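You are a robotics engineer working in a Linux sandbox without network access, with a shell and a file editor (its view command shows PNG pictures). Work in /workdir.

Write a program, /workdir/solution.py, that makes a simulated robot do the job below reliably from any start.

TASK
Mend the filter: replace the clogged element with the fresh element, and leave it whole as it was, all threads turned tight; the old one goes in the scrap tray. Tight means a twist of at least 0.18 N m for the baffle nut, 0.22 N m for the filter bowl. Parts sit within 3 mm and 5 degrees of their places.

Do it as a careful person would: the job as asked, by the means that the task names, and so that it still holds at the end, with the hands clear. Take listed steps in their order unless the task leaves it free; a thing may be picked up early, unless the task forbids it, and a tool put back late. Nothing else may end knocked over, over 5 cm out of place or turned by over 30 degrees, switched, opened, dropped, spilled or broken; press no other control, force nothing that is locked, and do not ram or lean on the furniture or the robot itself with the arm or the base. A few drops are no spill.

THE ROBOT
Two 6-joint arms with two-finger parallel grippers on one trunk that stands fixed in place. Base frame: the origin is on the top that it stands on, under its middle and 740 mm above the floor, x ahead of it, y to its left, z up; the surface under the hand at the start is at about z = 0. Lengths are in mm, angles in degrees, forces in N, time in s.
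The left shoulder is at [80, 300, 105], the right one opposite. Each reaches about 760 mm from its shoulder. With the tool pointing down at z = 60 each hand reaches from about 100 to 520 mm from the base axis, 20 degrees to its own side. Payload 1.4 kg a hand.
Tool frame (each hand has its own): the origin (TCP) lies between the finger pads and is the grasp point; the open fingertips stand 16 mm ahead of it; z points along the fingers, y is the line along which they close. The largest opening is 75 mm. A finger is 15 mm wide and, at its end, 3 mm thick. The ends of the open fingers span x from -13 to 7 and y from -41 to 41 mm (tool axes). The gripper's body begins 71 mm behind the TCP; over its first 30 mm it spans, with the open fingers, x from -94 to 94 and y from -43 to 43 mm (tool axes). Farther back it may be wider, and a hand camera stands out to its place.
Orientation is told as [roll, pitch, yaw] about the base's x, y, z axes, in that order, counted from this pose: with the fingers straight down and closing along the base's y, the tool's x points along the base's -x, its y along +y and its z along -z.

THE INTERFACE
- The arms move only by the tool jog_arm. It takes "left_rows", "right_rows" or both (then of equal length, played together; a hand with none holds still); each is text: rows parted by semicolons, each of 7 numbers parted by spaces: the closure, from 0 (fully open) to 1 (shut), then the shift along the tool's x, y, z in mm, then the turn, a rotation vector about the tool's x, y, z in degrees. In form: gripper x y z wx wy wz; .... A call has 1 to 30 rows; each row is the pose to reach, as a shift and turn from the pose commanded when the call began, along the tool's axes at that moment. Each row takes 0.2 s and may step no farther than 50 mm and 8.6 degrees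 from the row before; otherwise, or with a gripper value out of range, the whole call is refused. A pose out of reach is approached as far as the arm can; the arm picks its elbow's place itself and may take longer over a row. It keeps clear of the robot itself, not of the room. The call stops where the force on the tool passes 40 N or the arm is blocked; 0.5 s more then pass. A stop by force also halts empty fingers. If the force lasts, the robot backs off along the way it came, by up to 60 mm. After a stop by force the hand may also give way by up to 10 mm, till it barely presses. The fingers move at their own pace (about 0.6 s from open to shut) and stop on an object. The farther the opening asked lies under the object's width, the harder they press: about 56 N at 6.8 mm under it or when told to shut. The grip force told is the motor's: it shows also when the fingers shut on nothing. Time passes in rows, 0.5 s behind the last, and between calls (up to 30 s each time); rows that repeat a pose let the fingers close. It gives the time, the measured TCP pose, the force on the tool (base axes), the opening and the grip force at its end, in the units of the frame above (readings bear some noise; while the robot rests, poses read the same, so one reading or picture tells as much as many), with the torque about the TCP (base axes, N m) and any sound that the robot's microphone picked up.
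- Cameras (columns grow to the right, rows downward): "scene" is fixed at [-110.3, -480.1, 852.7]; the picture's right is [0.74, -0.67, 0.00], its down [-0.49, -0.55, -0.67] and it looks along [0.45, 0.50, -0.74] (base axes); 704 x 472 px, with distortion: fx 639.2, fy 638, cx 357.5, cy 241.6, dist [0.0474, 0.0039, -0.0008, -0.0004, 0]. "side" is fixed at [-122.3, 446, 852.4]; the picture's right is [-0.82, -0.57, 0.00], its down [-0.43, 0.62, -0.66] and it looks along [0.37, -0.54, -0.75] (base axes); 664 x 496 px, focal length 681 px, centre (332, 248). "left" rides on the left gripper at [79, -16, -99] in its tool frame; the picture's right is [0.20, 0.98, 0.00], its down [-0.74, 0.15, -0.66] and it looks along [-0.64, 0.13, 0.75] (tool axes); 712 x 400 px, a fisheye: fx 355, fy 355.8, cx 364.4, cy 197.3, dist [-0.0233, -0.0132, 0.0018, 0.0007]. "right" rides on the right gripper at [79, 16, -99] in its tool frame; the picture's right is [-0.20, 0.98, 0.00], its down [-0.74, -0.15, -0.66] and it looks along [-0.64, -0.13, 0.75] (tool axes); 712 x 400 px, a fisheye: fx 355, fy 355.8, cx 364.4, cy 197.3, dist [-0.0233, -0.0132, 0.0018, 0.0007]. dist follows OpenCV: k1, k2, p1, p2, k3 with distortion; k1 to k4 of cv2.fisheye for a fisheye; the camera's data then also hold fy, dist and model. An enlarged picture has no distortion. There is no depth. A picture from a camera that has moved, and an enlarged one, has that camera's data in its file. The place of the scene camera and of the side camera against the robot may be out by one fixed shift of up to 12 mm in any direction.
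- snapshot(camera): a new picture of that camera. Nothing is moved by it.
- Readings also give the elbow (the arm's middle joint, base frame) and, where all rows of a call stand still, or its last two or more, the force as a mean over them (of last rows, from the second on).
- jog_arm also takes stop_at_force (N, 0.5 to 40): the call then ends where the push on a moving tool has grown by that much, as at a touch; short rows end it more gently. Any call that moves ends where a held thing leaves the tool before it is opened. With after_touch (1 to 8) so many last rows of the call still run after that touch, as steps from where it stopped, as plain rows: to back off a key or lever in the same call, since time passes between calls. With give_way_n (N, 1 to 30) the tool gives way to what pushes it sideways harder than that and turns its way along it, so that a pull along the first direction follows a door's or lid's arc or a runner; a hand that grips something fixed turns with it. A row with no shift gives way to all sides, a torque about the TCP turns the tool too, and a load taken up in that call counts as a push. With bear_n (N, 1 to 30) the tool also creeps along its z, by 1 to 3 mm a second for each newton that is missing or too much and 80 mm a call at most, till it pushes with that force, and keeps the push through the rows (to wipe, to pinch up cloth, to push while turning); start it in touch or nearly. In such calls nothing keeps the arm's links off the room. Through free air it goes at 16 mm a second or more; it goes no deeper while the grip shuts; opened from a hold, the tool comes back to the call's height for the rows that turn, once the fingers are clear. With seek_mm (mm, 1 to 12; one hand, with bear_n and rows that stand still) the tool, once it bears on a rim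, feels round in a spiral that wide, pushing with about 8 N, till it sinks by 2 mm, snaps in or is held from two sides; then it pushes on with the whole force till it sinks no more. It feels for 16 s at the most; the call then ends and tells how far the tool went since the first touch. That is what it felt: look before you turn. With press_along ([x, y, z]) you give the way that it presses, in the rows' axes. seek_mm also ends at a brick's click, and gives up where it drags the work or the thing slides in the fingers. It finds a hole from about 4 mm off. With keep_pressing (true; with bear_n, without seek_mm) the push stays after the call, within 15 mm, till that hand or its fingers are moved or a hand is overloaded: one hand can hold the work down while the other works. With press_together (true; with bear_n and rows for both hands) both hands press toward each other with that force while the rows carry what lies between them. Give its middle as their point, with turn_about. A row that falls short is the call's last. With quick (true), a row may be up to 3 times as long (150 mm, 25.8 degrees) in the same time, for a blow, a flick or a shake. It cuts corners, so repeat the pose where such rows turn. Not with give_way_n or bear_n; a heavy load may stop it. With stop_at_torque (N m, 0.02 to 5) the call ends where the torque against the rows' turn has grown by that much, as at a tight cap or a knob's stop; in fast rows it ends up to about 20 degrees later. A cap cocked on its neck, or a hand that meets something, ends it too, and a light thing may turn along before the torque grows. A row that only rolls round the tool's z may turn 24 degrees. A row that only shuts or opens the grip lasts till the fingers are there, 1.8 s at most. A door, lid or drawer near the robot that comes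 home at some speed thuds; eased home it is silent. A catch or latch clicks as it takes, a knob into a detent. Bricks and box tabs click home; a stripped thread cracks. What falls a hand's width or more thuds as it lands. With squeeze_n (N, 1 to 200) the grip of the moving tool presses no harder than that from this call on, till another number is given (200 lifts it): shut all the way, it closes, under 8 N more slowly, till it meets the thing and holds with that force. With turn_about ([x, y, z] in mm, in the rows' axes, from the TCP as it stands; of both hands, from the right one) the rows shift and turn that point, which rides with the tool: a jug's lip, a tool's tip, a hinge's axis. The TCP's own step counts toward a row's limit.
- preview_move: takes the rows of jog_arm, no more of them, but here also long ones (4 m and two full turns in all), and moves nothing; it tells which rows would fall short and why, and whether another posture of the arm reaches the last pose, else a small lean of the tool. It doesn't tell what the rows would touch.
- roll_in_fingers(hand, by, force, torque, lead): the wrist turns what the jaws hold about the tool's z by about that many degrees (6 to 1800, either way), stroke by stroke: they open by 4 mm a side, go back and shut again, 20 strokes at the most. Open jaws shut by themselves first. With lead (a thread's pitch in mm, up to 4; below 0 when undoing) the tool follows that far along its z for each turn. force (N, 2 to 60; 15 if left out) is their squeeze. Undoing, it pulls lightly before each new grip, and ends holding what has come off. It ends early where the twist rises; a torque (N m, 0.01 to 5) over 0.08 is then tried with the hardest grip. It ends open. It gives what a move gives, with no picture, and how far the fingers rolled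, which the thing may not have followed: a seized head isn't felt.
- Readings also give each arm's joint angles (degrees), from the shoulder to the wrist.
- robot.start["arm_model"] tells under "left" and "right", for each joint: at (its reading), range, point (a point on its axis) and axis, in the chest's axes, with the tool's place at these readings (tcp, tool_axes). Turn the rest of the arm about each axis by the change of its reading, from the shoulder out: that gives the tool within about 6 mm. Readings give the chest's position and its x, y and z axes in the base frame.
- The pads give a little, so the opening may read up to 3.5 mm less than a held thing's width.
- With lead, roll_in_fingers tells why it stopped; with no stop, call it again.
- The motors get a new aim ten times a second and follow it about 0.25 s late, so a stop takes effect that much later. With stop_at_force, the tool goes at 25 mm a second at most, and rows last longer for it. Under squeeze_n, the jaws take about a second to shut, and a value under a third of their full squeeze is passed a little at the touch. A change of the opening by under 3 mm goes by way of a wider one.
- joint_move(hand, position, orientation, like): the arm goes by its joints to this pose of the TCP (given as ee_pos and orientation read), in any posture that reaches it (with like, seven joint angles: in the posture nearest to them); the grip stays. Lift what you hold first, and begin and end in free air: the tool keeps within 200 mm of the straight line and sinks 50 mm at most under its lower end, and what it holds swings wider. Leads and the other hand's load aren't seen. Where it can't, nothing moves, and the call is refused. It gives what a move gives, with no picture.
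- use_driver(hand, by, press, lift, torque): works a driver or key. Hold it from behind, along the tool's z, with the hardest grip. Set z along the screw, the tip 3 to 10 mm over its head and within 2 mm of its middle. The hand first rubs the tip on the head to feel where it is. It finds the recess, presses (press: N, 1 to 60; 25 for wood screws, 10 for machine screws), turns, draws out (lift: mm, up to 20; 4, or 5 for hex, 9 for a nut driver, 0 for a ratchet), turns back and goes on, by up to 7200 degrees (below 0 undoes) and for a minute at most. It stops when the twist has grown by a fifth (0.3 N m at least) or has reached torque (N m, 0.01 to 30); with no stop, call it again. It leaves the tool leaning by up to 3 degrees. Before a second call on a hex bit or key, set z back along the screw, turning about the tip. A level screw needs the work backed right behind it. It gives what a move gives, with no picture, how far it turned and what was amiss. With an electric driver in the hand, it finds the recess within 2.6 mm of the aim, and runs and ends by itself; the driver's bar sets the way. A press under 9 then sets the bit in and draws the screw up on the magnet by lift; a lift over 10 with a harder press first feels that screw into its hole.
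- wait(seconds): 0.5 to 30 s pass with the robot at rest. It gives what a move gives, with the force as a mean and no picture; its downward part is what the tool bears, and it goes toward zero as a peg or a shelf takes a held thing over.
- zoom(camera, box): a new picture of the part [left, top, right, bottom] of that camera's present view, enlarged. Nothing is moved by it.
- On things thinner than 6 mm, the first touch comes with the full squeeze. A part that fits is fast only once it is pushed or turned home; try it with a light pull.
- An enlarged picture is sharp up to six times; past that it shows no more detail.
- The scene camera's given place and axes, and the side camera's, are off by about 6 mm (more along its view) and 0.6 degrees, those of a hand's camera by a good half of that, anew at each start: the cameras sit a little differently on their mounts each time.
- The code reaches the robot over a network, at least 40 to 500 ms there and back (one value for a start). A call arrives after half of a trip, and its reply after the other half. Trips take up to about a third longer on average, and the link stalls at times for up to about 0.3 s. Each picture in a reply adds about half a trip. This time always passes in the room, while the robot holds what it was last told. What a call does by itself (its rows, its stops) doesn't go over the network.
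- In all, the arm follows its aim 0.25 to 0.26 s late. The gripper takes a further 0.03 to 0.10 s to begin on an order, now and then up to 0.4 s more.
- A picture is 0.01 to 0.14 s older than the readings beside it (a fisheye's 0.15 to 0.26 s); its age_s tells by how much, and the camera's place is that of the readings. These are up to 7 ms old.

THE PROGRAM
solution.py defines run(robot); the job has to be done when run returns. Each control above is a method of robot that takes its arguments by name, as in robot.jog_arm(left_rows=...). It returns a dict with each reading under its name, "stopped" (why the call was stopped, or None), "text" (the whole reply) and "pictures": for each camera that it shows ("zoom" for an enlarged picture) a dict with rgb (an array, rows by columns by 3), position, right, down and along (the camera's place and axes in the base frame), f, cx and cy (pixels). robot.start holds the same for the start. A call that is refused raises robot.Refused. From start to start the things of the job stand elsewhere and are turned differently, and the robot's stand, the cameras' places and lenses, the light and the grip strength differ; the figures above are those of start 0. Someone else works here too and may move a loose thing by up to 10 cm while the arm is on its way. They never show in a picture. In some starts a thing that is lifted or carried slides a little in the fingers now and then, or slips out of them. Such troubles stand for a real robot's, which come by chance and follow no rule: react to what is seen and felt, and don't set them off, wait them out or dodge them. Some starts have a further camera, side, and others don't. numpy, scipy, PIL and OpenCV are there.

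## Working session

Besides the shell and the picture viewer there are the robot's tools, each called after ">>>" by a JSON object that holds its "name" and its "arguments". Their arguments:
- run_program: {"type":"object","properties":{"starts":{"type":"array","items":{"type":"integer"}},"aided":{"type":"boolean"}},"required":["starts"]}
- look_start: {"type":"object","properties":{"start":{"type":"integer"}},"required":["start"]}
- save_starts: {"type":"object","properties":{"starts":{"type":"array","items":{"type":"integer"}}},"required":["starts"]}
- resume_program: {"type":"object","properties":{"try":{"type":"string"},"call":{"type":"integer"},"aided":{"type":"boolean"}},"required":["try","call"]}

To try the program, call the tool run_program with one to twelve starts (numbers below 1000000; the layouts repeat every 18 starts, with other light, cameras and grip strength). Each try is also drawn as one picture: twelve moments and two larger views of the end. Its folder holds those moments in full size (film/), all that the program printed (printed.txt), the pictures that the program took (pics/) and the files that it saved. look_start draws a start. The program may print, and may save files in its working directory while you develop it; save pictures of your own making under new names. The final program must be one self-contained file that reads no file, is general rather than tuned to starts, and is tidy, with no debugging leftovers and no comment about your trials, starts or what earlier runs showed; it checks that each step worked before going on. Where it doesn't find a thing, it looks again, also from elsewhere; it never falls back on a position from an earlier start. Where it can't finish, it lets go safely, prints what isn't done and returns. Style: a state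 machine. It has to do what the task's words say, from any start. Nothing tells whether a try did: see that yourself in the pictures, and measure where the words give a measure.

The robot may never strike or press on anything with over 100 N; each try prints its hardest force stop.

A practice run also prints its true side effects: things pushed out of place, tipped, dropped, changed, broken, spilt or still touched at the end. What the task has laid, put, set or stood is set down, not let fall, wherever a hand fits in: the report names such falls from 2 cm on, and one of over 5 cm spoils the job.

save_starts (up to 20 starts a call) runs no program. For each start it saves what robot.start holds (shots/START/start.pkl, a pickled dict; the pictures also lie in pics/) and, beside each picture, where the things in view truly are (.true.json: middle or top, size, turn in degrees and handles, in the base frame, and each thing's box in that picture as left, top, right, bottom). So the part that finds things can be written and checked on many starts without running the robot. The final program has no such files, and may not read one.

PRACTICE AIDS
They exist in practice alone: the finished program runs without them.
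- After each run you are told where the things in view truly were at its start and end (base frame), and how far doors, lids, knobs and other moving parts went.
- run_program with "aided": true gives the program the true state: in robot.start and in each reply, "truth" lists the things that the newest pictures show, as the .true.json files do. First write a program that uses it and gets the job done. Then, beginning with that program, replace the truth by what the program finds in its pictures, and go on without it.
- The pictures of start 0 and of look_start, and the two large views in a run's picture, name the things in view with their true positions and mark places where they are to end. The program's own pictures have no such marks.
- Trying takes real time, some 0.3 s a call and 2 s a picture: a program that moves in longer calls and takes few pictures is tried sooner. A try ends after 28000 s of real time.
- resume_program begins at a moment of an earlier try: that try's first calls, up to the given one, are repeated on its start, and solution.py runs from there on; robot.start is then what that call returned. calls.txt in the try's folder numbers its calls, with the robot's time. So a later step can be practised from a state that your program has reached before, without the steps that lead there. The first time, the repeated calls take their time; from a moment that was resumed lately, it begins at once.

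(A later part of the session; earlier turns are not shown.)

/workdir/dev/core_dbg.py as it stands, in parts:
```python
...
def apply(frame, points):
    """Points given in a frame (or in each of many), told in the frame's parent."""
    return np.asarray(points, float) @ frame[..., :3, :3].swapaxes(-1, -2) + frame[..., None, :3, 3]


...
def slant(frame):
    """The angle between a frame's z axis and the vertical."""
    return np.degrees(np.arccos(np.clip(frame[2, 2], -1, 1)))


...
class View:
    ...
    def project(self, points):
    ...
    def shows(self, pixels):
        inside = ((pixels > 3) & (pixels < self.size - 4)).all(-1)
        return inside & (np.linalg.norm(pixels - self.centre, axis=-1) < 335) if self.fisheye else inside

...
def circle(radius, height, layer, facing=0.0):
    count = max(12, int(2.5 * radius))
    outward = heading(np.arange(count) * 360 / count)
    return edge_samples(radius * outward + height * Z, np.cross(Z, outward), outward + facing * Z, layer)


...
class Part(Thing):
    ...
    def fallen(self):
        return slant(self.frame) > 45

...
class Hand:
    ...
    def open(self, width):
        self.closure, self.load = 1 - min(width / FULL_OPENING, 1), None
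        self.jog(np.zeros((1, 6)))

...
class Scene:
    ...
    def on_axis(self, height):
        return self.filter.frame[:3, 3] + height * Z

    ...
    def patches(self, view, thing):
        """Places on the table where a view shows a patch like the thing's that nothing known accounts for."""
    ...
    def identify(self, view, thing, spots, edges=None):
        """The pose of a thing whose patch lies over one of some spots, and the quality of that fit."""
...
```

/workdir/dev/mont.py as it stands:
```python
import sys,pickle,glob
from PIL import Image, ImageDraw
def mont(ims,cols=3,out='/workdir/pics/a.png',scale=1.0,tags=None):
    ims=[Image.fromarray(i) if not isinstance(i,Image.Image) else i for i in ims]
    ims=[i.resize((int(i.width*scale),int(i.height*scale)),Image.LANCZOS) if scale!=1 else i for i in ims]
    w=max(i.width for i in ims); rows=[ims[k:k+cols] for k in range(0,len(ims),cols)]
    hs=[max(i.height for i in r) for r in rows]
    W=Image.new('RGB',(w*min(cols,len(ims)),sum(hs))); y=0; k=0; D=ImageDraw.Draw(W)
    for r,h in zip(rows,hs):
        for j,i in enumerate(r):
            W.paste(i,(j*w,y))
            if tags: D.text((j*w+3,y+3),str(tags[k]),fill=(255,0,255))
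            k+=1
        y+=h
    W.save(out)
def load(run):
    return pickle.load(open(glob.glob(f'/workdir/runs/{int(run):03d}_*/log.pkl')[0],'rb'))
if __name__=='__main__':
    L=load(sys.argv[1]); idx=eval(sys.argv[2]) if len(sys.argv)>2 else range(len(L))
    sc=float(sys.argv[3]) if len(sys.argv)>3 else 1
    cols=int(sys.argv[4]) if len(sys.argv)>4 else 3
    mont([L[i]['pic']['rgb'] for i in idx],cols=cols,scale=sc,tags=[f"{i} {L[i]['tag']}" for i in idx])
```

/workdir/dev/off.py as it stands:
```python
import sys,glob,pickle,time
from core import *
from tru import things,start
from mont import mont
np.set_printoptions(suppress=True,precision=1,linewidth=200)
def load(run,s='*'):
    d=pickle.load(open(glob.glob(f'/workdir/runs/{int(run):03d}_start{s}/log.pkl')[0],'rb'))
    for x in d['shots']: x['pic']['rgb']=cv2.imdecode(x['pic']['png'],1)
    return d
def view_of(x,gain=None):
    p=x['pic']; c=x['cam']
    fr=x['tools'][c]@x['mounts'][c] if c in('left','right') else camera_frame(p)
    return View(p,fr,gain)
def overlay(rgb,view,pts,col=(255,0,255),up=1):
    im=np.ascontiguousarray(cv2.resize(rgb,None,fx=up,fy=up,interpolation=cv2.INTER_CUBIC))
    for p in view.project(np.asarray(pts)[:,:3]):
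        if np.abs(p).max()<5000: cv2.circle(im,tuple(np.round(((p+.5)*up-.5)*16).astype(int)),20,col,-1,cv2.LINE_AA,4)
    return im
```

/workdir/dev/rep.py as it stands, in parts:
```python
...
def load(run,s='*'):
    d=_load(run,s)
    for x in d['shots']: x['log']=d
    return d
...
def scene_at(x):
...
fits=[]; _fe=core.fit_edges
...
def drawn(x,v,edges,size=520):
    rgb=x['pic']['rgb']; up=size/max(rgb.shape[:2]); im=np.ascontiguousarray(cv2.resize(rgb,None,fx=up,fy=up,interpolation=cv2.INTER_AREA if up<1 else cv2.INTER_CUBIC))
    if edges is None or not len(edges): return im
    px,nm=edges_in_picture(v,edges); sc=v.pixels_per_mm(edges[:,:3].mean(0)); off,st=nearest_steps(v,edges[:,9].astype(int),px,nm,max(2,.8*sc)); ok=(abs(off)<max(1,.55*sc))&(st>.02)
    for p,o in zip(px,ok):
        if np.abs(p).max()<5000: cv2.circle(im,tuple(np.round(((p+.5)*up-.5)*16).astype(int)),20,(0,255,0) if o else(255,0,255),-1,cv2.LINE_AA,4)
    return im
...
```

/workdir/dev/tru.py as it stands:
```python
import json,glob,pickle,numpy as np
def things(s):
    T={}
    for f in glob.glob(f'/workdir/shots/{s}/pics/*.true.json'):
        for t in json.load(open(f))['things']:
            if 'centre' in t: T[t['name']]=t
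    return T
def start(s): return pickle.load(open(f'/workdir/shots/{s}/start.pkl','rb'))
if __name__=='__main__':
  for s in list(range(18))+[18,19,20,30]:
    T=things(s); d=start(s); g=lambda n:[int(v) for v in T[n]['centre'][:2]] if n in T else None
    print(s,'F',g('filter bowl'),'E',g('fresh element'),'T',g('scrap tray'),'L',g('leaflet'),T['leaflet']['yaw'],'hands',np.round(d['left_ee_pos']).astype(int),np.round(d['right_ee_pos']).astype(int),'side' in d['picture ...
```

```bash
cd /workdir/dev; cat sl.sh; grep -n "==\|SETBACK\|LAID" ../runs/036_start36/log.txt; echo; grep -n "==\|SETBACK\|LAID" ../runs/036_start53/log.txt; cat ../runs/036_start53/printed.txt | head
```

```text
#!/bin/bash
# sl.sh RUN START from to : compact log lines between two call numbers
awk -v a=${3:-0} -v b=${4:-99999} '{n=$1; if($1=="LAID"||$1=="!"||$1=="pv"||$1=="miss"||$1=="sound"||$1=="SETBACK")n=$2; if($1=="==")n=$3; if(n+0>=a&&n+0<=b)print}' /workdir/runs/$(printf %03d $1)_start$2/log.txt | sed -E 's/ +/ /g; s/\[ /[/g; s/; the commanded.*//' | grep -vE " (turn|let_go) " | cut -c1-${5:-190}
1:== SURVEY 0 cpu 0
22:== REMOVE_BOWL 58 cpu 34
51:== REMOVE_NUT 118 cpu 41
91:== SCRAP_CLOGGED 199 cpu 49
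107:== FIT_FRESH 231 cpu 56
120:== FIT_NUT 259 cpu 61
130:LAID 279 baffle nut 79.85692441006
131:SETBACK 279 laid on its side for practice
135:== FIT_NUT 286 cpu 80
197:== FIT_BOWL 395 cpu 90
207:LAID 413 filter bowl 60.18274364957497
208:SETBACK 413 laid on its side for practice
211:== FIT_BOWL 417 cpu 98
270:SETBACK 530 no hand can carry the filter bowl to its place
271:== FIT_BOWL 530 cpu 215
320:SETBACK 578 no hand can carry the filter bowl to its place
321:== FIT_BOWL 578 cpu 309
387:SETBACK 708 no hand can carry the filter bowl to its place
388:== FIT_BOWL 708 cpu 437
452:SETBACK 835 no hand can carry the filter bowl to its place
453:== FIT_BOWL 835 cpu 567
514:SETBACK 944 no hand can carry the filter bowl to its place
515:== FIT_BOWL 944 cpu 684
573:SETBACK 1037 no hand can carry the filter bowl to its place
574:== FIT_BOWL 1037 cpu 789
640:== CHECK_TRAY 1142 cpu 831

1:== SURVEY 0 cpu 0
22:== REMOVE_BOWL 58 cpu 31
51:== REMOVE_NUT 117 cpu 38
87:SETBACK 188 the baffle nut has slipped out of the fingers
96:== REMOVE_NUT 207 cpu 81
97:== SCRAP_CLOGGED 207 cpu 81
113:== FIT_FRESH 233 cpu 88
147:== FIT_NUT 283 cpu 97
168:SETBACK 343 the baffle nut is not to be seen
172:== FIT_NUT 349 cpu 202
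239:== FIT_BOWL 464 cpu 212
283:== CHECK_TRAY 534 cpu 220
Setback in 'take the baffle nut off': the baffle nut has slipped out of the fingers
Setback in 'screw the baffle nut on tight': the baffle nut is not to be seen
The filter is mended.
```

```bash
cd /workdir/dev; ./sl.sh 36 36 395 600 210 | grep -v " pv " | head -90
```

```text
395 738s lift R[0.1 0.2 156. ] y60 l6 w50.1 F[1 0 0] Mz-0.01
== FIT_BOWL 395 cpu 90
399 746s approach right tilt -15 aside -60 merit 11 rank 0
400 746s look_at bowl True R[5.4 -196.6 123.7] y-48 l15 w75.1 F[-1 0 0] Mz-0.01 q0.60 n83 me [5.5 -196.2 49.5] t0 true [7. -190. 49.] t0
404 754s grip bowl R[7.6 -198.7 37.2] y-49 l15 w54.7 F[2 0 1] Mz-0.01 hold [3.3 0.1 36.2] -15 -0
405 755s lift bowl R[8.7 -197.8 73.9] y-48 l15 w54.7 F[-2 0 -2] Mz0.01
406 755s gauge bowl True R[8.7 -197.8 73.9] y-48 l15 w54.7 F[-2 0 -2] Mz0.01 hold [2.7 -0.2 38.1] -15 0 q0.91 n126 me [7.2 -195.6 84.2] t1 true [8. -190. 84.] t0
409 760s approach right tilt 45 aside -60 merit 28 rank 0
411 765s lower bowl 2.9 R[-17.2 -170.5 49.2] y-48 l45 w54.7 F[0 1 4] Mz-0.01
413 769s lift R[-17.2 -170.2 133.9] y-48 l45 w75.0 F[1 0 -1] Mz0.04
LAID 413 filter bowl 60.18274364957497
SETBACK 413 laid on its side for practice
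417 776s spot bowl True q0.71 n108 me [-24.9 -172.8 28.3] t91 true [-27. -166. 29.] t92
417 776s find bowl 
== FIT_BOWL 417 cpu 98
424 797s approach left tilt -49 aside 19 merit 10 rank 0
425 797s spot bowl False q0.41 n63 me None true [-27. -166. 29.] t92
426 797s spot bowl True q0.72 n58 me [-28.5 -168.5 28.3] t91 true [-27. -166. 29.] t92
426 797s look_at bowl False L[-13.6 -181.8 117.8] y-49 l42 w74.9 F[0 -2 0] Mz0.04 q0.72 n58 me [-28.5 -168.5 28.3] t91 true [-27. -166. 29.] t92
429 807s approach left tilt -49 aside 21 merit 10 rank 0
430 807s spot bowl False q0.40 n62 me None true [-27. -166. 29.] t92
431 807s spot bowl False q0.65 n80 me None true [-27. -166. 29.] t92
438 832s spot bowl True q0.70 n107 me [-24.7 -172.2 28.3] t91 true [-27. -166. 29.] t92
438 832s find bowl 
438 832s look_at bowl False L[-77.3 503.8 147.5] y45 l1 w74.9 F[1 1 0] Mz0.02 q0.70 n107 me [-24.7 -172.2 28.3] t91 true [-27. -166. 29.] t92
444 852s approach left tilt -49 aside 19 merit 10 rank 0
445 852s spot bowl False q0.40 n62 me None true [-27. -166. 29.] t92
446 852s spot bowl False q0.52 n43 me None true [-27. -166. 29.] t92
453 877s spot bowl True q0.71 n108 me [-25. -172.7 28.3] t91 true [-27. -166. 29.] t92
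453 877s find bowl 
453 877s look_at bowl False L[-76.3 502.1 143.2] y45 l0 w74.9 F[0 0 0] Mz-0.01 q0.71 n108 me [-25. -172.7 28.3] t91 true [-27. -166. 29.] t92
459 896s approach left tilt -49 aside 19 merit 10 rank 0
460 896s spot bowl False q0.42 n65 me None true [-27. -166. 29.] t92
461 896s spot bowl False q0.63 n71 me None true [-27. -166. 29.] t92
468 922s spot bowl True q0.71 n108 me [-25.2 -172. 28.3] t91 true [-27. -166. 29.] t92
468 922s find bowl 
468 922s look_at bowl False L[-76.7 503.6 150. ] y45 l1 w74.9 F[0 0 0] Mz0.00 q0.71 n108 me [-25.2 -172. 28.3] t91 true [-27. -166. 29.] t92
474 943s approach left tilt -49 aside 20 merit 10 rank 0
475 943s spot bowl False q0.42 n64 me None true [-27. -166. 29.] t92
476 943s spot bowl False q0.63 n66 me None true [-27. -166. 29.] t92
483 968s spot bowl True q0.71 n108 me [-24.6 -172.4 28.3] t91 true [-27. -166. 29.] t92
483 968s find bowl 
483 968s look_at bowl False L[-77.9 505.7 145.4] y45 l0 w74.9 F[0 0 0] Mz0.01 q0.71 n108 me [-24.6 -172.4 28.3] t91 true [-27. -166. 29.] t92
489 988s approach left tilt -49 aside 19 merit 10 rank 0
490 988s spot bowl False q0.57 n88 me None true [-27. -166. 29.] t92
491 988s spot bowl True q0.77 n66 me [-28. -168.9 28.3] t91 true [-27. -166. 29.] t92
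491 988s look_at bowl False L[-12.6 -183.5 113.8] y-49 l41 w74.9 F[1 -3 0] Mz0.00 q0.77 n66 me [-28. -168.9 28.3] t91 true [-27. -166. 29.] t92
494 998s approach left tilt -49 aside 21 merit 10 rank 0
495 998s spot bowl False q0.41 n63 me None true [-27. -166. 29.] t92
496 998s spot bowl True q0.82 n67 me [-28.2 -169.2 28.3] t91 true [-27. -166. 29.] t92
496 998s look_at bowl False L[-20.5 -179.7 124.4] y-48 l42 w74.9 F[1 -1 0] Mz-0.02 q0.82 n67 me [-28.2 -169.2 28.3] t91 true [-27. -166. 29.] t92
499 1008s approach left tilt -49 aside 21 merit 10 rank 0
500 1008s spot bowl False q0.56 n87 me None true [-27. -166. 29.] t92
501 1008s spot bowl True q0.82 n64 me [-28.7 -168.7 28.3] t91 true [-27. -166. 29.] t92
501 1008s look_at bowl False L[-20.1 -178.2 125.4] y-47 l42 w74.9 F[1 0 0] Mz0.03 q0.82 n64 me [-28.7 -168.7 28.3] t91 true [-27. -166. 29.] t92
504 1017s approach left tilt -49 aside 22 merit 10 rank 0
505 1017s spot bowl False q0.41 n63 me None true [-27. -166. 29.] t92
506 1017s spot bowl False q0.62 n70 me None true [-27. -166. 29.] t92
513 1042s spot bowl True q0.71 n108 me [-25. -172.3 28.3] t91 true [-27. -166. 29.] t92
513 1042s find bowl 
513 1042s look_at bowl False L[-76.5 501.1 143.7] y45 l1 w74.9 F[0 -1 -1] Mz0.00 q0.71 n108 me [-25. -172.3 28.3] t91 true [-27. -166. 29.] t92
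519 1062s approach left tilt -49 aside 20 merit 10 rank 0
520 1062s spot bowl False q0.55 n86 me None true [-27. -166. 29.] t92
521 1062s spot bowl True q0.80 n69 me [-27.9 -169.2 28.3] t91 true [-27. -166. 29.] t92
521 1062s look_at bowl False L[-15.1 -183.1 115.6] y-49 l41 w74.9 F[0 2 -1] Mz0.04 q0.80 n69 me [-27.9 -169.2 28.3] t91 true [-27. -166. 29.] t92
524 1072s approach left tilt -49 aside 21 merit 10 rank 0
525 1072s spot bowl False q0.42 n64 me None true [-27. -166. 29.] t92
526 1072s spot bowl True q0.75 n64 me [-27.9 -169.5 28.3] t91 true [-27. -166. 29.] t92
526 1072s look_at bowl False L[-19.2 -180.2 121.6] y-48 l42 w74.9 F[2 -2 0] Mz0.01 q0.75 n64 me [-27.9 -169.5 28.3] t91 true [-27. -166. 29.] t92
528 1072s approach left tilt -49 aside 21 merit 10 rank 0
529 1072s spot bowl False q0.57 n88 me None true [-27. -166. 29.] t92
530 1072s spot bowl True q0.79 n66 me [-27.7 -169.4 28.3] t91 true [-27. -166. 29.] t92
530 1072s look_at bowl False L[-19.2 -180.2 121.6] y-48 l42 w74.9 F[2 -2 0] Mz0.01 q0.79 n66 me [-27.7 -169.4 28.3] t91 true [-27. -166. 29.] t92
SETBACK 530 no hand can carry the filter bowl to its place
== FIT_BOWL 530 cpu 215
532 1072s approach left tilt -49 aside 21 merit 10 rank 0
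533 1072s spot bowl False q0.57 n88 me None true [-27. -166. 29.] t92
534 1072s spot bowl True q0.77 n65 me [-27.6 -169.3 28.3] t91 true [-27. -166. 29.] t92
534 1072s look_at bowl False L[-19.2 -180.2 121.6] y-48 l42 w74.9 F[2 -2 0] Mz0.01 q0.77 n65 me [-27.6 -169.3 28.3] t91 true [-27. -166. 29.] t92
536 1072s approach left tilt -49 aside 21 merit 10 rank 0
537 1072s spot bowl False q0.57 n88 me None true [-27. -166. 29.] t92
538 1072s spot bowl True q0.74 n63 me [-27.4 -169.1 28.3] t91 true [-27. -166. 29.] t92
538 1072s look_at bowl False L[-19.2 -180.2 121.6] y-48 l42 w74.9 F[2 -2 0] Mz0.01 q0.74 n63 me [-27.4 -169.1 28.3] t91 true [-27. -166. 29.] t92
540 1072s approach left tilt -49 aside 21 merit 10 rank 0
541 1072s spot bowl False q0.41 n63 me None true [-27. -166. 29.] t92
542 1072s spot bowl True q0.80 n67 me [-27.5 -168.8 28.3] t91 true [-27. -166. 29.] t92
542 1072s look_at bowl False L[-19.2 -180.2 121.6] y-48 l42 w74.9 F[2 -2 0] Mz0.01 q0.80 n67 me [-27.5 -168.8 28.3] t91 true [-27. -166. 29.] t92
544 1072s approach left tilt -49 aside 21 merit 10 rank 0
545 1072s spot bowl False q0.39 n60 me None true [-27. -166. 29.] t92
546 1072s spot bowl True q0.75 n63 me [-27.3 -168.7 28.3] t91 true [-27. -166. 29.] t92
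```

```bash
cd /workdir/dev; ./sl.sh 36 53 175 365 210 | grep -v " pv " | head -80
```

```text
176 326s grip nut R[-0.2 -0.4 119.1] y-40 l0 w23.9 F[0 0 0] Mz-0.06 hold [0.1 -0. 23.7] 0 0
179 332s comes_up nut False R[0.4 1. 121.5] y136 l1 w23.5 F[1 3 4] Mz-0.04
182 336s correct True R[1.6 0.6 119.2] y-39 l0 w50.5 F[1 2 0] Mz0.05 d [-0.1 0. -0.1 0. 0. 0.1] q0.78 n76
183 339s grip nut R[0.4 -0.6 119.9] y-39 l0 w24.0 F[1 0 0] Mz0.02 hold [0.7 -0.1 24. ] 0 0
185 344s comes_up nut True R[0.3 2.5 131.2] y135 l1 w23.3 F[0 0 0] Mz0.01
 ! 188 stopped in row 17 (right hand): the held thing left the tool
188 350s approach !
SETBACK 188 the baffle nut has slipped out of the fingers
190 353s lift R[-142.6 -28.2 104.7] y72 l0 w74.6 F[0 1 0] Mz0.00
193 357s spot nut False q0.26 n8 me None true [-143. 0. 14.] t105
196 370s spot nut False q0.25 n16 me None true [-143. 0. 14.] t105
199 379s spot nut False q0.33 n16 me None true [-143. 0. 14.] t105
204 394s spot nut False q0.24 n11 me None true [-143. 0. 14.] t105
207 402s spot nut True q0.38 n21 me [-145.3 -3.8 14.5] t108 true [-143. 0. 14.] t105
207 402s find nut 
== REMOVE_NUT 207 cpu 81
== SCRAP_CLOGGED 207 cpu 81
211 418s approach left tilt 14 aside 0 merit 9 rank 0
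212 418s correct True L[-1.4 3.7 124.6] y-59 l14 w55.2 F[1 0 0] Mz-0.02 d [0. 0.9 -0.8 0.3 -0. -0. ] q0.88 n65
215 422s correct True L[-1.1 2. 80.1] y-60 l14 w55.2 F[0 -2 0] Mz0.00 d [-0.1 0.6 0.2 0.1 -0.1 -0. ] q0.88 n58
216 425s grip clogged L[-1.1 2. 80.1] y-60 l14 w29.3 F[1 0 2] Mz0.01 hold [-2.3 -0. 30.1] 14 0
217 427s lift clogged L[-0.6 2. 144.3] y-60 l15 w29.3 F[0 -1 0] Mz-0.02
218 427s gauge clogged True L[-0.6 2. 144.3] y-60 l15 w29.3 F[0 -1 0] Mz-0.02 hold [-2.3 0. 29.7] 15 0 q0.89 n84 me [0.5 -0. 134.6] t0 true [-1. 0. 134.] t1
221 432s approach left tilt 15 aside 0 merit 6 rank 0
222 432s look_at tray True L[1.1 221.4 92.1] y-34 l14 w29.1 F[1 -1 0] Mz0.06 q0.74 n52 me [4.6 221.7 -1.8] t0 true [10. 220. 13.] t0
223 432s gauge clogged True L[1.1 221.4 92.1] y-34 l14 w29.1 F[1 -1 0] Mz0.06 hold [0.8 0.2 28.8] 15 -0 q0.67 n63 me [0.3 221.8 83.3] t1 true [8. 219. 82.] t1
226 440s lower clogged 0.3 L[6.8 220.3 33.1] y-34 l15 w29.1 F[0 1 5] Mz-0.02
228 443s lift L[6.2 221.3 78.3] y-34 l15 w54.9 F[0 0 -1] Mz0.00
229 443s look_at clogged True L[6.2 221.3 78.3] y-34 l15 w54.9 F[0 0 -1] Mz0.00 q0.83 n83 me [10.7 219. 20.9] t0 true [14. 219. 24.] t0
232 447s look_at tray True L[-41.3 249.7 133.3] y-33 l0 w54.9 F[-2 1 -2] Mz0.00 q0.75 n55 me [1.9 222.1 -2.8] t0 true [10. 220. 13.] t0
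233 447s look_at clogged True L[-41.3 249.7 133.3] y-33 l0 w54.9 F[-2 1 -2] Mz0.00 q0.88 n88 me [8.1 220. 20.9] t0 true [14. 219. 24.] t0
== FIT_FRESH 233 cpu 88
263 467s approach right tilt -25 aside -30 merit 3 rank 5
264 467s look_at fresh True R[-132. -204.7 78. ] y-7 l25 w55.5 F[0 0 0] Mz-0.01 q0.99 n94 me [-142.6 -201.5 21.7] t0 true [-143. -194. 20.] t0
268 474s grip fresh R[-138.5 -202.1 33. ] y-7 l25 w29.5 F[0 0 0] Mz-0.01 hold [4.1 0.2 31.2] -24 -0
269 475s lift fresh R[-138.3 -202.4 69.9] y-7 l25 w29.4 F[0 1 0] Mz-0.03
270 475s gauge fresh True R[-138.3 -202.4 69.9] y-7 l25 w29.4 F[0 1 0] Mz-0.03 hold [4. -0. 33.1] -24 0 q0.89 n85 me [-142.3 -202.1 56.8] t1 true [-144. -196. 56.] t1
273 481s approach right tilt -25 aside -90 merit 7 rank 0
274 481s correct fresh True R[4.6 -4.9 144.9] y-42 l25 w29.4 F[-1 -1 0] Mz-0.03 d [2.3 -1.8 0.3 1. -0.6 -0.3] q0.86 n126
275 481s gauge fresh True R[4.6 -4.9 144.9] y-42 l25 w29.4 F[-1 -1 0] Mz-0.03 hold [3.9 0. 33.2] -24 0 q0.84 n81 me [1.9 -1.8 131.7] t2 true [3. -1. 133.] t2
280 491s lower fresh -1.6 R[2.4 -1.8 81.6] y-42 l25 w29.4 F[1 -2 6] Mz0.02
282 494s lift R[3.8 -2. 127.1] y-42 l25 w55.1 F[0 0 1] Mz0.00
283 494s correct True R[4.9 -1.8 127.4] y-42 l25 w55.1 F[0 0 1] Mz0.00 d [1.1 0.2 0.3 -0.1 0.1 -0. ] q0.95 n149
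== FIT_NUT 283 cpu 97
289 503s approach right tilt -80 aside -14 merit -0 rank 1
290 503s spot nut False q0.47 n24 me None true [-143. 0. 14.] t105
291 503s spot nut False q0.36 n16 me None true [-143. 0. 14.] t105
294 525s spot nut False q0.40 n17 me None true [-143. 0. 14.] t105
297 532s spot nut False q0.28 n12 me None true [-143. 0. 14.] t105
300 542s spot nut False q0.29 n13 me None true [-143. 0. 14.] t105
305 558s spot nut False q0.20 n9 me None true [-143. 0. 14.] t105
308 565s spot nut False q0.26 n7 me None true [-143. 0. 14.] t105
311 574s spot nut False q0.22 n13 me None true [-143. 0. 14.] t105
314 584s spot nut False q0.20 n12 me None true [-143. 0. 14.] t105
315 584s spot nut False q0.00 n0 me None true [-143. 0. 14.] t105
319 608s spot nut False me None true [-143. 0. 14.] t105
325 622s spot nut False q0.04 n2 me None true [-143. 0. 14.] t105
328 631s spot nut False q0.00 n0 me None true [-143. 0. 14.] t105
331 641s spot nut False me None true [-143. 0. 14.] t105
336 650s spot nut False me None true [-143. 0. 14.] t105
341 660s spot nut False q0.21 n13 me None true [-143. 0. 14.] t105
343 672s find nut !
343 672s look_at nut ! R[-71.9 -377.8 145.5] y-45 l0 w50.5 F[0 1 0] Mz-0.05 q0.21 n13 me None true [-143. 0. 14.] t105
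SETBACK 343 the baffle nut is not to be seen
346 677s spot nut False q0.19 n11 me None true [-143. 0. 14.] t105
349 687s spot nut True q0.34 n21 me [-148.1 -11.1 14.5] t108 true [-143. 0. 14.] t105
349 687s find nut 
== FIT_NUT 349 cpu 202
353 701s approach right tilt -80 aside 7 merit -0 rank 1
354 701s look_at nut True R[-147. -9.3 71.8] y81 l28 w50.5 F[-1 0 1] Mz0.02 q0.94 n60 me [-141.3 6.9 18.7] t108 true [-143. 0. 14.] t105
359 708s grip nut R[-141.4 8.7 28.7] y84 l28 w30.5 F[1 0 1] Mz0.00 hold [8.9 -0. 4.2] -56 0
360 709s lift nut R[-141.2 8. 65.4] y84 l28 w30.5 F[0 0 0] Mz0.01
361 709s gauge nut True R[-141.2 8. 65.4] y84 l28 w30.5 F[0 0 0] Mz0.01 hold [8.2 0.2 3.6] -56 0 q0.91 n49 me [-141.4 5.3 55.9] t107 true [-142. -1. 51.] t102
364 714s approach right tilt -35 aside 50 merit 20 rank 0
365 714s gauge nut True R[-113.2 -98. 58. ] y103 l35 w30.5 F[1 0 -1] Mz0.00 hold [9.7 0.2 3.7] -56 0 q0.93 n50 me [-110.6 -108.3 54.9] t45 true [-111. -113. 53.] t44
```

```bash
cd /workdir/dev; cat rep.py; cat t31.py; export OMP_NUM_THREADS=1; python3 rep.py 36 36 '[425,426,529,530]'; cp ../pics/a.png ../pics/b36.png; python3 rep.py 36 53 '[207,290,291,354]'; cp ../pics/a.png ../pics/b53.png
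```

```text
"""replay helpers for trace logs"""
from off import *
import core
class R: pass
_S={}
_load=load
def load(run,s='*'):
    d=_load(run,s)
    for x in d['shots']: x['log']=d
    return d
def gain_of(x,h):
    d=x['log']; k='gain'+h.side
    if k not in d: d[k]=np.median([View(y['pic'],y['hands'][h.side]['tool']@y['hands'][h.side]['mount']).gain for y in d['shots'] if y['cam']==h.side and y['pic'].get('model')=='fisheye'][:3],0)
    return d[k]
def scene_at(x):
    if 'S' not in _S:
        r=R(); r.start=start(0); _S['S']=Scene([Hand(r,k) for k in('right','left')])
    S=_S['S']
    for t in S.things:
        if t.name not in('shoulder','mast'): t.frame=x['frames'].get(t.name)
    for h in S.hands:
        d=x['hands'][h.side]; h.mount=d['mount'].copy();  h.errors=d['errors'].copy(); h.spread=d['spread'].copy(); h.reading=d['reading']; h.opening=d['opening']; h.hold=d['hold']
        h.load=next((p for p in S.parts if p.name==d['load']),None); h.angles=h.chain.inverse(h.reading[None])[0][0]; h.locate()
        h.errors[9:12]+=(d['tool']-h.tool)[:3,3]; h.errors[12:]+=difference(d['tool'],h.tool)[3:]; h.locate()
    h=next((h for h in S.hands if h.side==x['cam']),None); p=x['pic']
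    v=View(p,h.tool@h.mount,None if p.get("model")=="fisheye" else gain_of(x,h)) if h else View(p,camera_frame(p))
    if h: h.zoom=lambda pts:v
    return S,h,v
def shot(d,n): return next(x for x in d['shots'] if x['n']==n)
fits=[]; _fe=core.fit_edges
def _fit(view,edges_at,*a,**k):
    f=_fe(view,edges_at,*a,**k); fits.append((f,edges_at(f.frame))); return f
core.fit_edges=_fit
def drawn(x,v,edges,size=520):
    rgb=x['pic']['rgb']; up=size/max(rgb.shape[:2]); im=np.ascontiguousarray(cv2.resize(rgb,None,fx=up,fy=up,interpolation=cv2.INTER_AREA if up<1 else cv2.INTER_CUBIC))
    if edges is None or not len(edges): return im
    px,nm=edges_in_picture(v,edges); sc=v.pixels_per_mm(edges[:,:3].mean(0)); off,st=nearest_steps(v,edges[:,9].astype(int),px,nm,max(2,.8*sc)); ok=(abs(off)<max(1,.55*sc))&(st>.02)
    for p,o in zip(px,ok):
        if np.abs(p).max()<5000: cv2.circle(im,tuple(np.round(((p+.5)*up-.5)*16).astype(int)),20,(0,255,0) if o else(255,0,255),-1,cv2.LINE_AA,4)
    return im
def show(run,s,ns,cols=3,size=520):
    d=load(run,s); ims=[]; tags=[]
    for n in ns:
        x=shot(d,n); S,h,v=scene_at(x); del fits[:]; st=x['stack']; fr=v.frame.copy()
        if 'gauge' in st: r=S.gauge(h)
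        elif 'look_at' in st:
            c=v.on_level([v.size/2],15)[0]; th=min([t for t in [S.tray,*S.parts] if t.frame is not None and t is not h.load],key=lambda t:np.linalg.norm(t.frame[:3,3]-c)+(t is S.tray and not h.load)*30); r=S.match(v,th,[th.frame],18)
        elif S.filter.frame is not None: r=S.correct(h,v,whole_filter_edges if st[0]=='SURVEY' else None)
        v.frame=fr; f,e=fits[-1] if fits else(None,None)
        ims.append(drawn(x,v,e,size)); tags.append('%d %s '%(n,st[-1])+('q%.2f n%d'%(f.quality,f.count) if f else ''))
    mont(ims,cols=cols,tags=tags)
if __name__=='__main__': show(sys.argv[1],sys.argv[2],eval(sys.argv[3]),*[int(a) for a in sys.argv[4:]])
from rep import *
import sys
d=load(sys.argv[1],sys.argv[2]); ims=[];tags=[]
for n in eval(sys.argv[3]):
    x=shot(d,n); S,h,v=scene_at(x); th=getattr(S,sys.argv[4] if len(sys.argv)>4 else 'fresh'); th.frame=None
    if h and x['stack'][0]=='SURVEY' and S.filter.frame is not None: S.correct(h,v,whole_filter_edges)
    print(n,'true',x['truth'][th.name]['centre'],'gain',v.gain.round(2)*100,'filter',S.filter.frame is not None and S.on_axis(0),'leaflet',S.leaflet.frame[:3,3],bearing(S.leaflet.frame[:3,0]).round(),x['truth'].get('leaflet',{}).get('centre'))
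    print('  blobs',v.blobs(*th.blob)[:8,:2].round().tolist()); P=S.patches(v,th); print('  patches',np.array(P)[:6,:2].tolist() if len(P) else P)
    del fits[:]; fr,q=S.identify(v,th,P[:4]); print('  ->',q,fr is not None and (apply(fr,[th.height/2*Z])[0],slant(fr)))
    print('  fits',[(apply(f.frame,[th.height/2*Z])[0].round().tolist(),round(slant(f.frame)),round(f.quality,2),f.count) for f,_ in fits if f.quality>.45])
    f,e=max(fits,key=lambda a:a[0].quality*a[0].count**.2) if fits else (None,None)
    ims.append(drawn(x,v,e,640)); tags.append(str(n)); ims.append(np.repeat((cv2.resize(v.stains[th.blob.colour],ims[-1].shape[1::-1])*255).astype(np.uint8)[...,None],3,2)); tags.append('')
mont(ims,cols=2,tags=tags)
```

View /workdir/pics/b36.png

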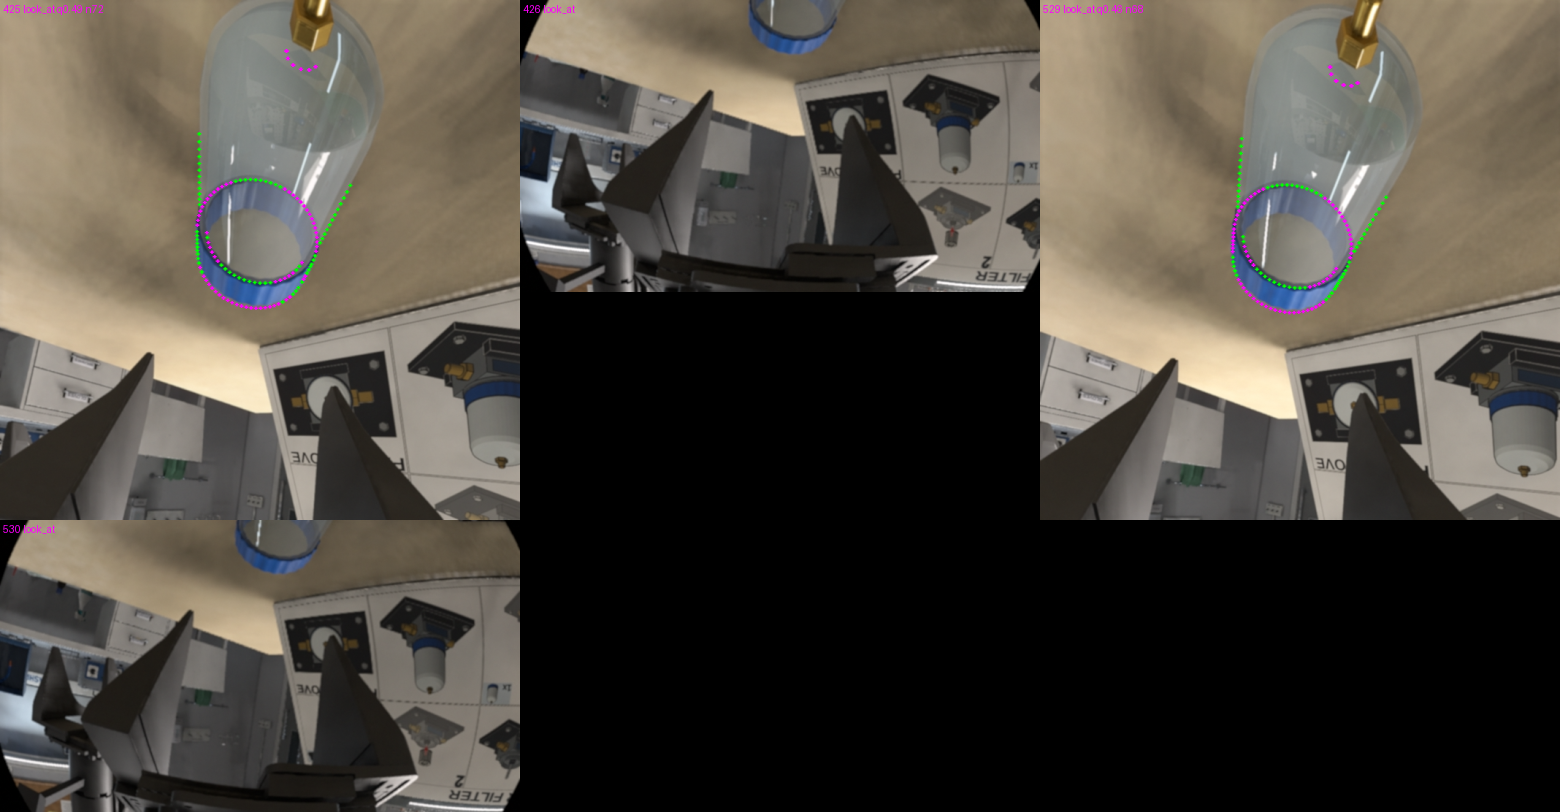

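View /workdir/pics/b53.png

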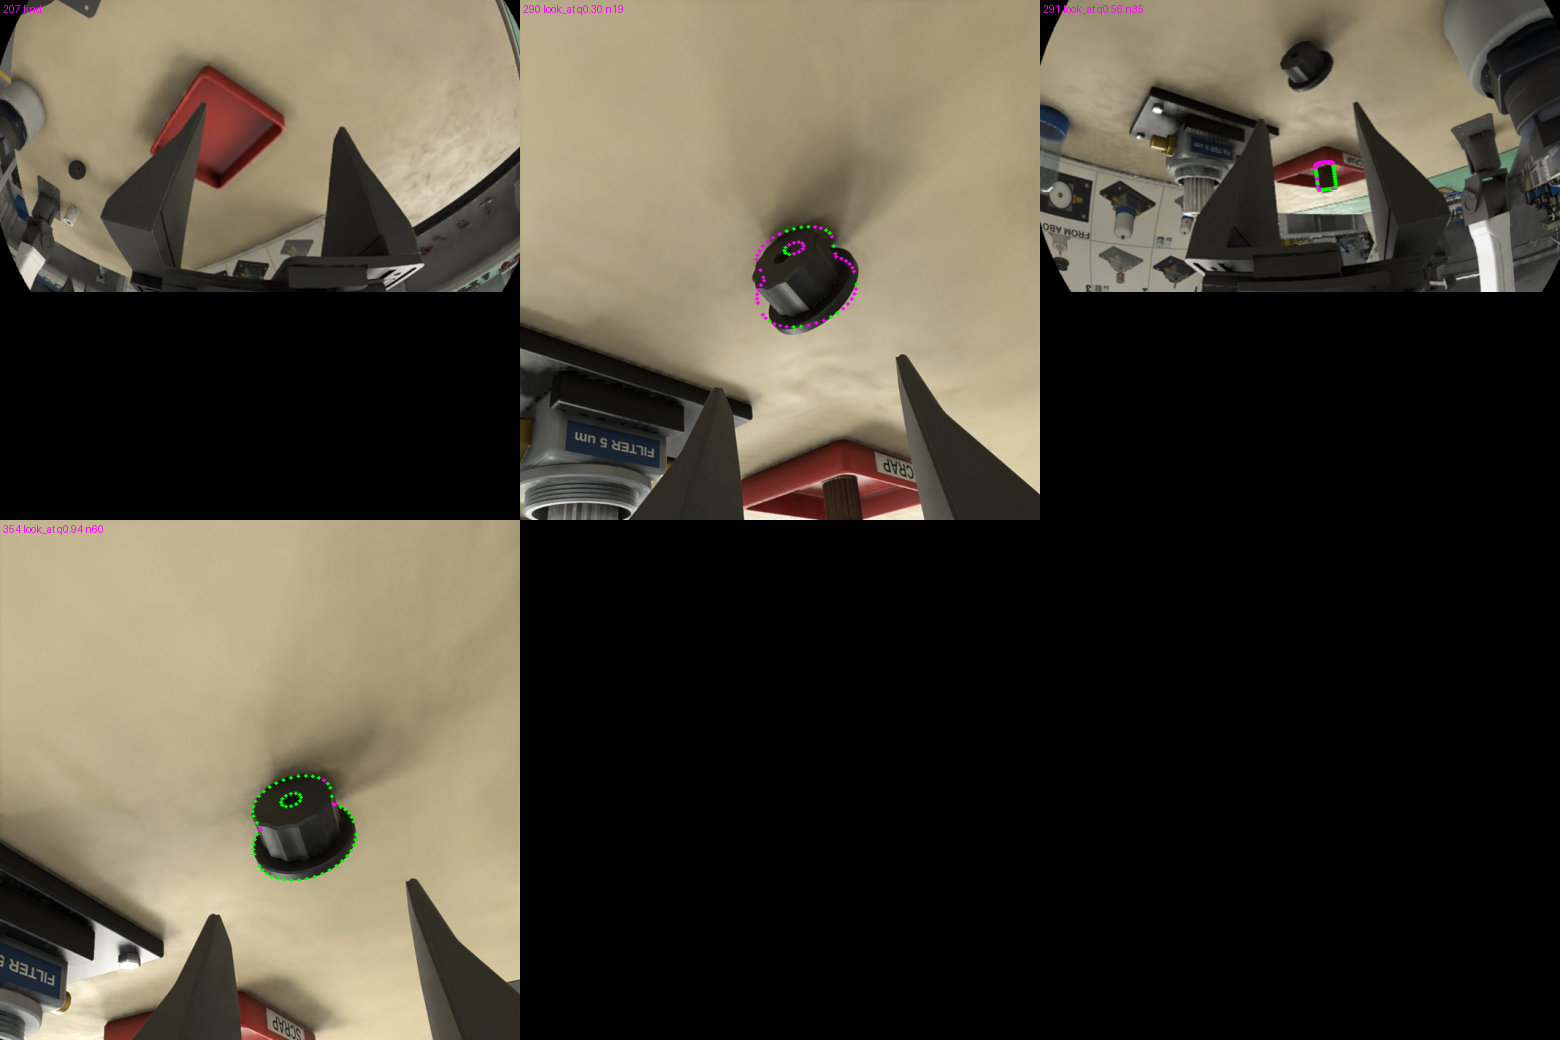

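```bash
cd /workdir/dev; cat off.py; cat > t41.py <<'E'
"""collect views in which a loose part shows (truth), for a benchmark of identify / confirm"""
from rep import *
import glob,pickle,os
out=[]
for d_ in sorted(glob.glob('/workdir/runs/03[346]_start*')):
    run,s=os.path.basename(d_).split('_start')
    if not os.path.exists(d_+'/log.pkl'): continue
    d=load(int(run),s); last={}
    for x in d['shots']:
        st=x['stack']
        if not ('look_at' in st or 'find' in st or 'spot' in st) or x['cam'] not in('left','right'): continue
        S,h,v=scene_at(x)
        for p in S.parts:
            t=x['truth'].get(p.name)
            if not t or (t.get('tilt') or 0)<45 or t['centre'][2]>35 or any(hh.load is p for hh in S.hands): continue
            c=np.array(t['centre'],float)
            F=np.array([*d['shots'][0]['truth']['filter bowl']['centre'][:2],0.]); c=c-F+S.on_axis(0)
            px=v.project(c[None]); loc=(c-v.eye)@v.frame[:3,2]
            if loc>0 and v.shows(px)[0] and (v.fisheye or (np.abs(px-v.size/2)<v.size*.42).all()):
                key=(p.name,x['cam'],v.fisheye,tuple((v.eye/25).round()))
                if key in last: continue
                last[key]=1; y={k:x[k] for k in x if k!='log'}; y['gain']=v.gain; out.append((run,s,y,p.name,c,t['tilt']))
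pickle.dump(out,open('/tmp/fallen.pkl','wb')); print(len(out),Counter((o[3],o[2]['pic'].get('model')) for o in out))
E
export OMP_NUM_THREADS=1; time python3 t41.py
```

```text
import sys,glob,pickle,time
from core import *
from tru import things,start
from mont import mont
np.set_printoptions(suppress=True,precision=1,linewidth=200)
def load(run,s='*'):
    d=pickle.load(open(glob.glob(f'/workdir/runs/{int(run):03d}_start{s}/log.pkl')[0],'rb'))
    for x in d['shots']: x['pic']['rgb']=cv2.imdecode(x['pic']['png'],1)
    return d
def view_of(x,gain=None):
    p=x['pic']; c=x['cam']
    fr=x['tools'][c]@x['mounts'][c] if c in('left','right') else camera_frame(p)
    return View(p,fr,gain)
def overlay(rgb,view,pts,col=(255,0,255),up=1):
    im=np.ascontiguousarray(cv2.resize(rgb,None,fx=up,fy=up,interpolation=cv2.INTER_CUBIC))
    for p in view.project(np.asarray(pts)[:,:3]):
        if np.abs(p).max()<5000: cv2.circle(im,tuple(np.round(((p+.5)*up-.5)*16).astype(int)),20,col,-1,cv2.LINE_AA,4)
    return im
88 Counter({('fresh element', 'fisheye'): 16, ('fresh element', None): 15, ('baffle nut', 'fisheye'): 15, ('filter bowl', 'fisheye'): 14, ('filter bowl', None): 10, ('clogged element', 'fisheye'): 7, ('baffle nut', None): 7, ('clogged element', None): 4})
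real	2m25.207s
user	2m17.547s
sys	0m4.692s
```

```bash
cd /workdir/dev; cat > t42.py <<'E'
"""benchmark identify on /tmp/fallen.pkl"""
from rep import *
import pickle,rep
core.fit_edges=rep._fe
D=pickle.load(open('/tmp/fallen.pkl','rb')); res=[]; half=int(sys.argv[2]) if len(sys.argv)>2 else None
for i,(run,s,x,name,c,tilt) in enumerate(D):
    if half is not None and i%2!=half: continue
    rep.gain_of=lambda x,h:x['gain']
    S,h,v=scene_at(x); th=next(p for p in S.parts if p.name==name); th.frame=None; t=time.time()
    P=S.patches(v,th); fr,q=S.identify(v,th,P[:4]); e=None if fr is None else np.linalg.norm((apply(fr,[th.height/2*Z])[0]-c)[:2])
    near=min([np.linalg.norm((p-c)[:2]) for p in P[:4]],default=999)
    res.append((i,run,s,x['n'],name,bool(v.fisheye),round(np.linalg.norm(v.eye-c)),round(near),q,e,None if fr is None else slant(fr),tilt,time.time()-t))
pickle.dump(res,open('/tmp/r_%s_%s.pkl'%(sys.argv[1],half),'wb'))
E
cat > t43.py <<'E'
import pickle,sys,glob
R=[sorted(sum([pickle.load(open(f,'rb')) for f in glob.glob('/tmp/r_%s_*.pkl'%k)],[])) for k in sys.argv[1:]]
ok=lambda r:r[8]>.7 and r[9]<25 and abs(r[10]-r[11])<30
for rs in zip(*R):
    if not all(map(ok,rs)): print(*rs[0][:8],'|',' | '.join('%s q%.2f e%s t%s'%('ok ' if ok(r) else 'BAD' if r[8]>.7 else '-  ',r[8],r[9] and round(r[9]),r[10] is not None and round(r[10])) for r in rs))
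for k,r in zip(sys.argv[1:],R): print(k,sum(map(ok,r)),'of',len(r),'wrong',sum(x[8]>.7 and not ok(x) for x in r),'close ok',sum(ok(x) for x in r if not x[5]),'of',sum(not x[5] for x in r),'time %.0f max %.0f'%(sum(x[-1] for x in r),max(x[-1] for x in r)))
E
export OMP_NUM_THREADS=1; python3 t42.py a 0 & python3 t42.py a 1; wait; python3 t43.py a
```

```text
1 033 54 390 filter bowl False 161 106 | -   q0.66 e76 t91
2 033 60 234 clogged element True 382 88 | -   q0.00 eNone tFalse
4 033 60 369 clogged element False 346 33 | -   q0.00 eNone tFalse
6 033 66 246 fresh element False 153 12 | -   q0.00 eNone tFalse
7 033 66 268 fresh element False 176 6 | BAD q0.92 e5 t0
8 033 66 272 fresh element False 177 4 | BAD q0.94 e5 t0
9 033 67 256 clogged element True 495 32 | -   q0.64 e13 t90
12 033 67 448 filter bowl True 332 999 | -   q0.00 eNone tFalse
14 033 67 467 filter bowl True 560 999 | -   q0.00 eNone tFalse
16 033 67 496 filter bowl True 334 999 | -   q0.00 eNone tFalse
18 033 68 260 fresh element False 151 14 | -   q0.00 eNone tFalse
20 033 69 1008 fresh element False 307 77 | -   q0.00 eNone tFalse
23 034 48 319 baffle nut True 616 528 | -   q0.00 eNone tFalse
24 034 48 322 baffle nut True 613 510 | -   q0.00 eNone tFalse
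25 034 48 325 baffle nut True 573 5 | -   q0.56 e10 t108
27 034 48 334 baffle nut False 154 26 | -   q0.00 eNone tFalse
28 034 54 276 baffle nut True 377 127 | -   q0.60 e197 t180
32 034 54 410 filter bowl False 162 106 | -   q0.00 eNone tFalse
37 034 67 253 clogged element True 536 38 | -   q0.64 e15 t90
40 034 67 443 filter bowl True 337 93 | -   q0.00 eNone tFalse
43 034 68 251 fresh element True 556 191 | -   q0.00 eNone tFalse
45 034 68 261 fresh element False 152 26 | -   q0.00 eNone tFalse
48 034 69 242 fresh element True 328 21 | -   q0.00 eNone tFalse
52 034 69 409 filter bowl False 156 111 | -   q0.00 eNone tFalse
53 036 36 283 baffle nut True 373 118 | -   q0.00 eNone tFalse
57 036 36 425 filter bowl False 154 120 | -   q0.56 e80 t91
58 036 36 430 filter bowl False 158 126 | -   q0.00 eNone tFalse
59 036 36 624 filter bowl False 151 126 | -   q0.00 eNone tFalse
61 036 36 887 filter bowl False 153 118 | -   q0.57 e80 t91
64 036 50 272 fresh element False 149 28 | -   q0.00 eNone tFalse
65 036 50 290 fresh element False 169 6 | BAD q0.91 e3 t0
66 036 50 294 fresh element False 173 6 | BAD q0.92 e3 t0
72 036 51 414 filter bowl False 160 108 | -   q0.00 eNone tFalse
73 036 53 193 baffle nut True 406 135 | -   q0.00 eNone tFalse
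74 036 53 196 baffle nut True 376 12 | -   q0.00 eNone tFalse
75 036 53 204 baffle nut True 505 9 | -   q0.00 eNone tFalse
77 036 53 290 baffle nut False 167 19 | -   q0.00 eNone tFalse
78 036 53 291 baffle nut True 167 19 | -   q0.00 eNone tFalse
80 036 69 241 fresh element True 302 20 | -   q0.68 e4 t90
82 036 69 248 fresh element False 195 79 | -   q0.00 eNone tFalse
83 036 69 249 fresh element True 195 138 | -   q0.00 eNone tFalse
84 036 69 252 fresh element True 334 290 | -   q0.00 eNone tFalse
87 036 69 420 filter bowl False 154 109 | -   q0.00 eNone tFalse
a 45 of 88 wrong 4 close ok 14 of 36 time 396 max 9
```

```bash
cd /workdir/dev; cat > t44.py <<'E'
from rep import *
import pickle,rep
D=pickle.load(open('/tmp/fallen.pkl','rb')); ims=[];tags=[]
for i in eval(sys.argv[1]):
    run,s,x,name,c,tilt=D[i]; rep.gain_of=lambda x,h:x['gain']
    S,h,v=scene_at(x); th=next(p for p in S.parts if p.name==name); th.frame=None; del fits[:]
    P=S.patches(v,th); fr,q=S.identify(v,th,P[:4])
    f,e=max(fits,key=lambda a:a[0].quality*a[0].count**.2) if fits else (None,None)
    im=drawn(x,v,e,400); up=400/max(x['pic']['rgb'].shape[:2])
    for k,p in enumerate(P[:4]): cv2.circle(im,tuple((v.project((p+th.blob.height*Z)[None])[0]*up).astype(int)),7-k,(255,255,0),1)
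    cv2.drawMarker(im,tuple((v.project(c[None])[0]*up).astype(int)),(255,0,0),0,8)
    ims.append(im); tags.append('%d q%.2f'%(i,f.quality if f else 0))
mont(ims,cols=4,tags=tags)
E
export OMP_NUM_THREADS=1; python3 t44.py '[1,4,6,18,27,32,45,52,57,64,72,77,78,82,48,74]'
```

```text
(no output)
```

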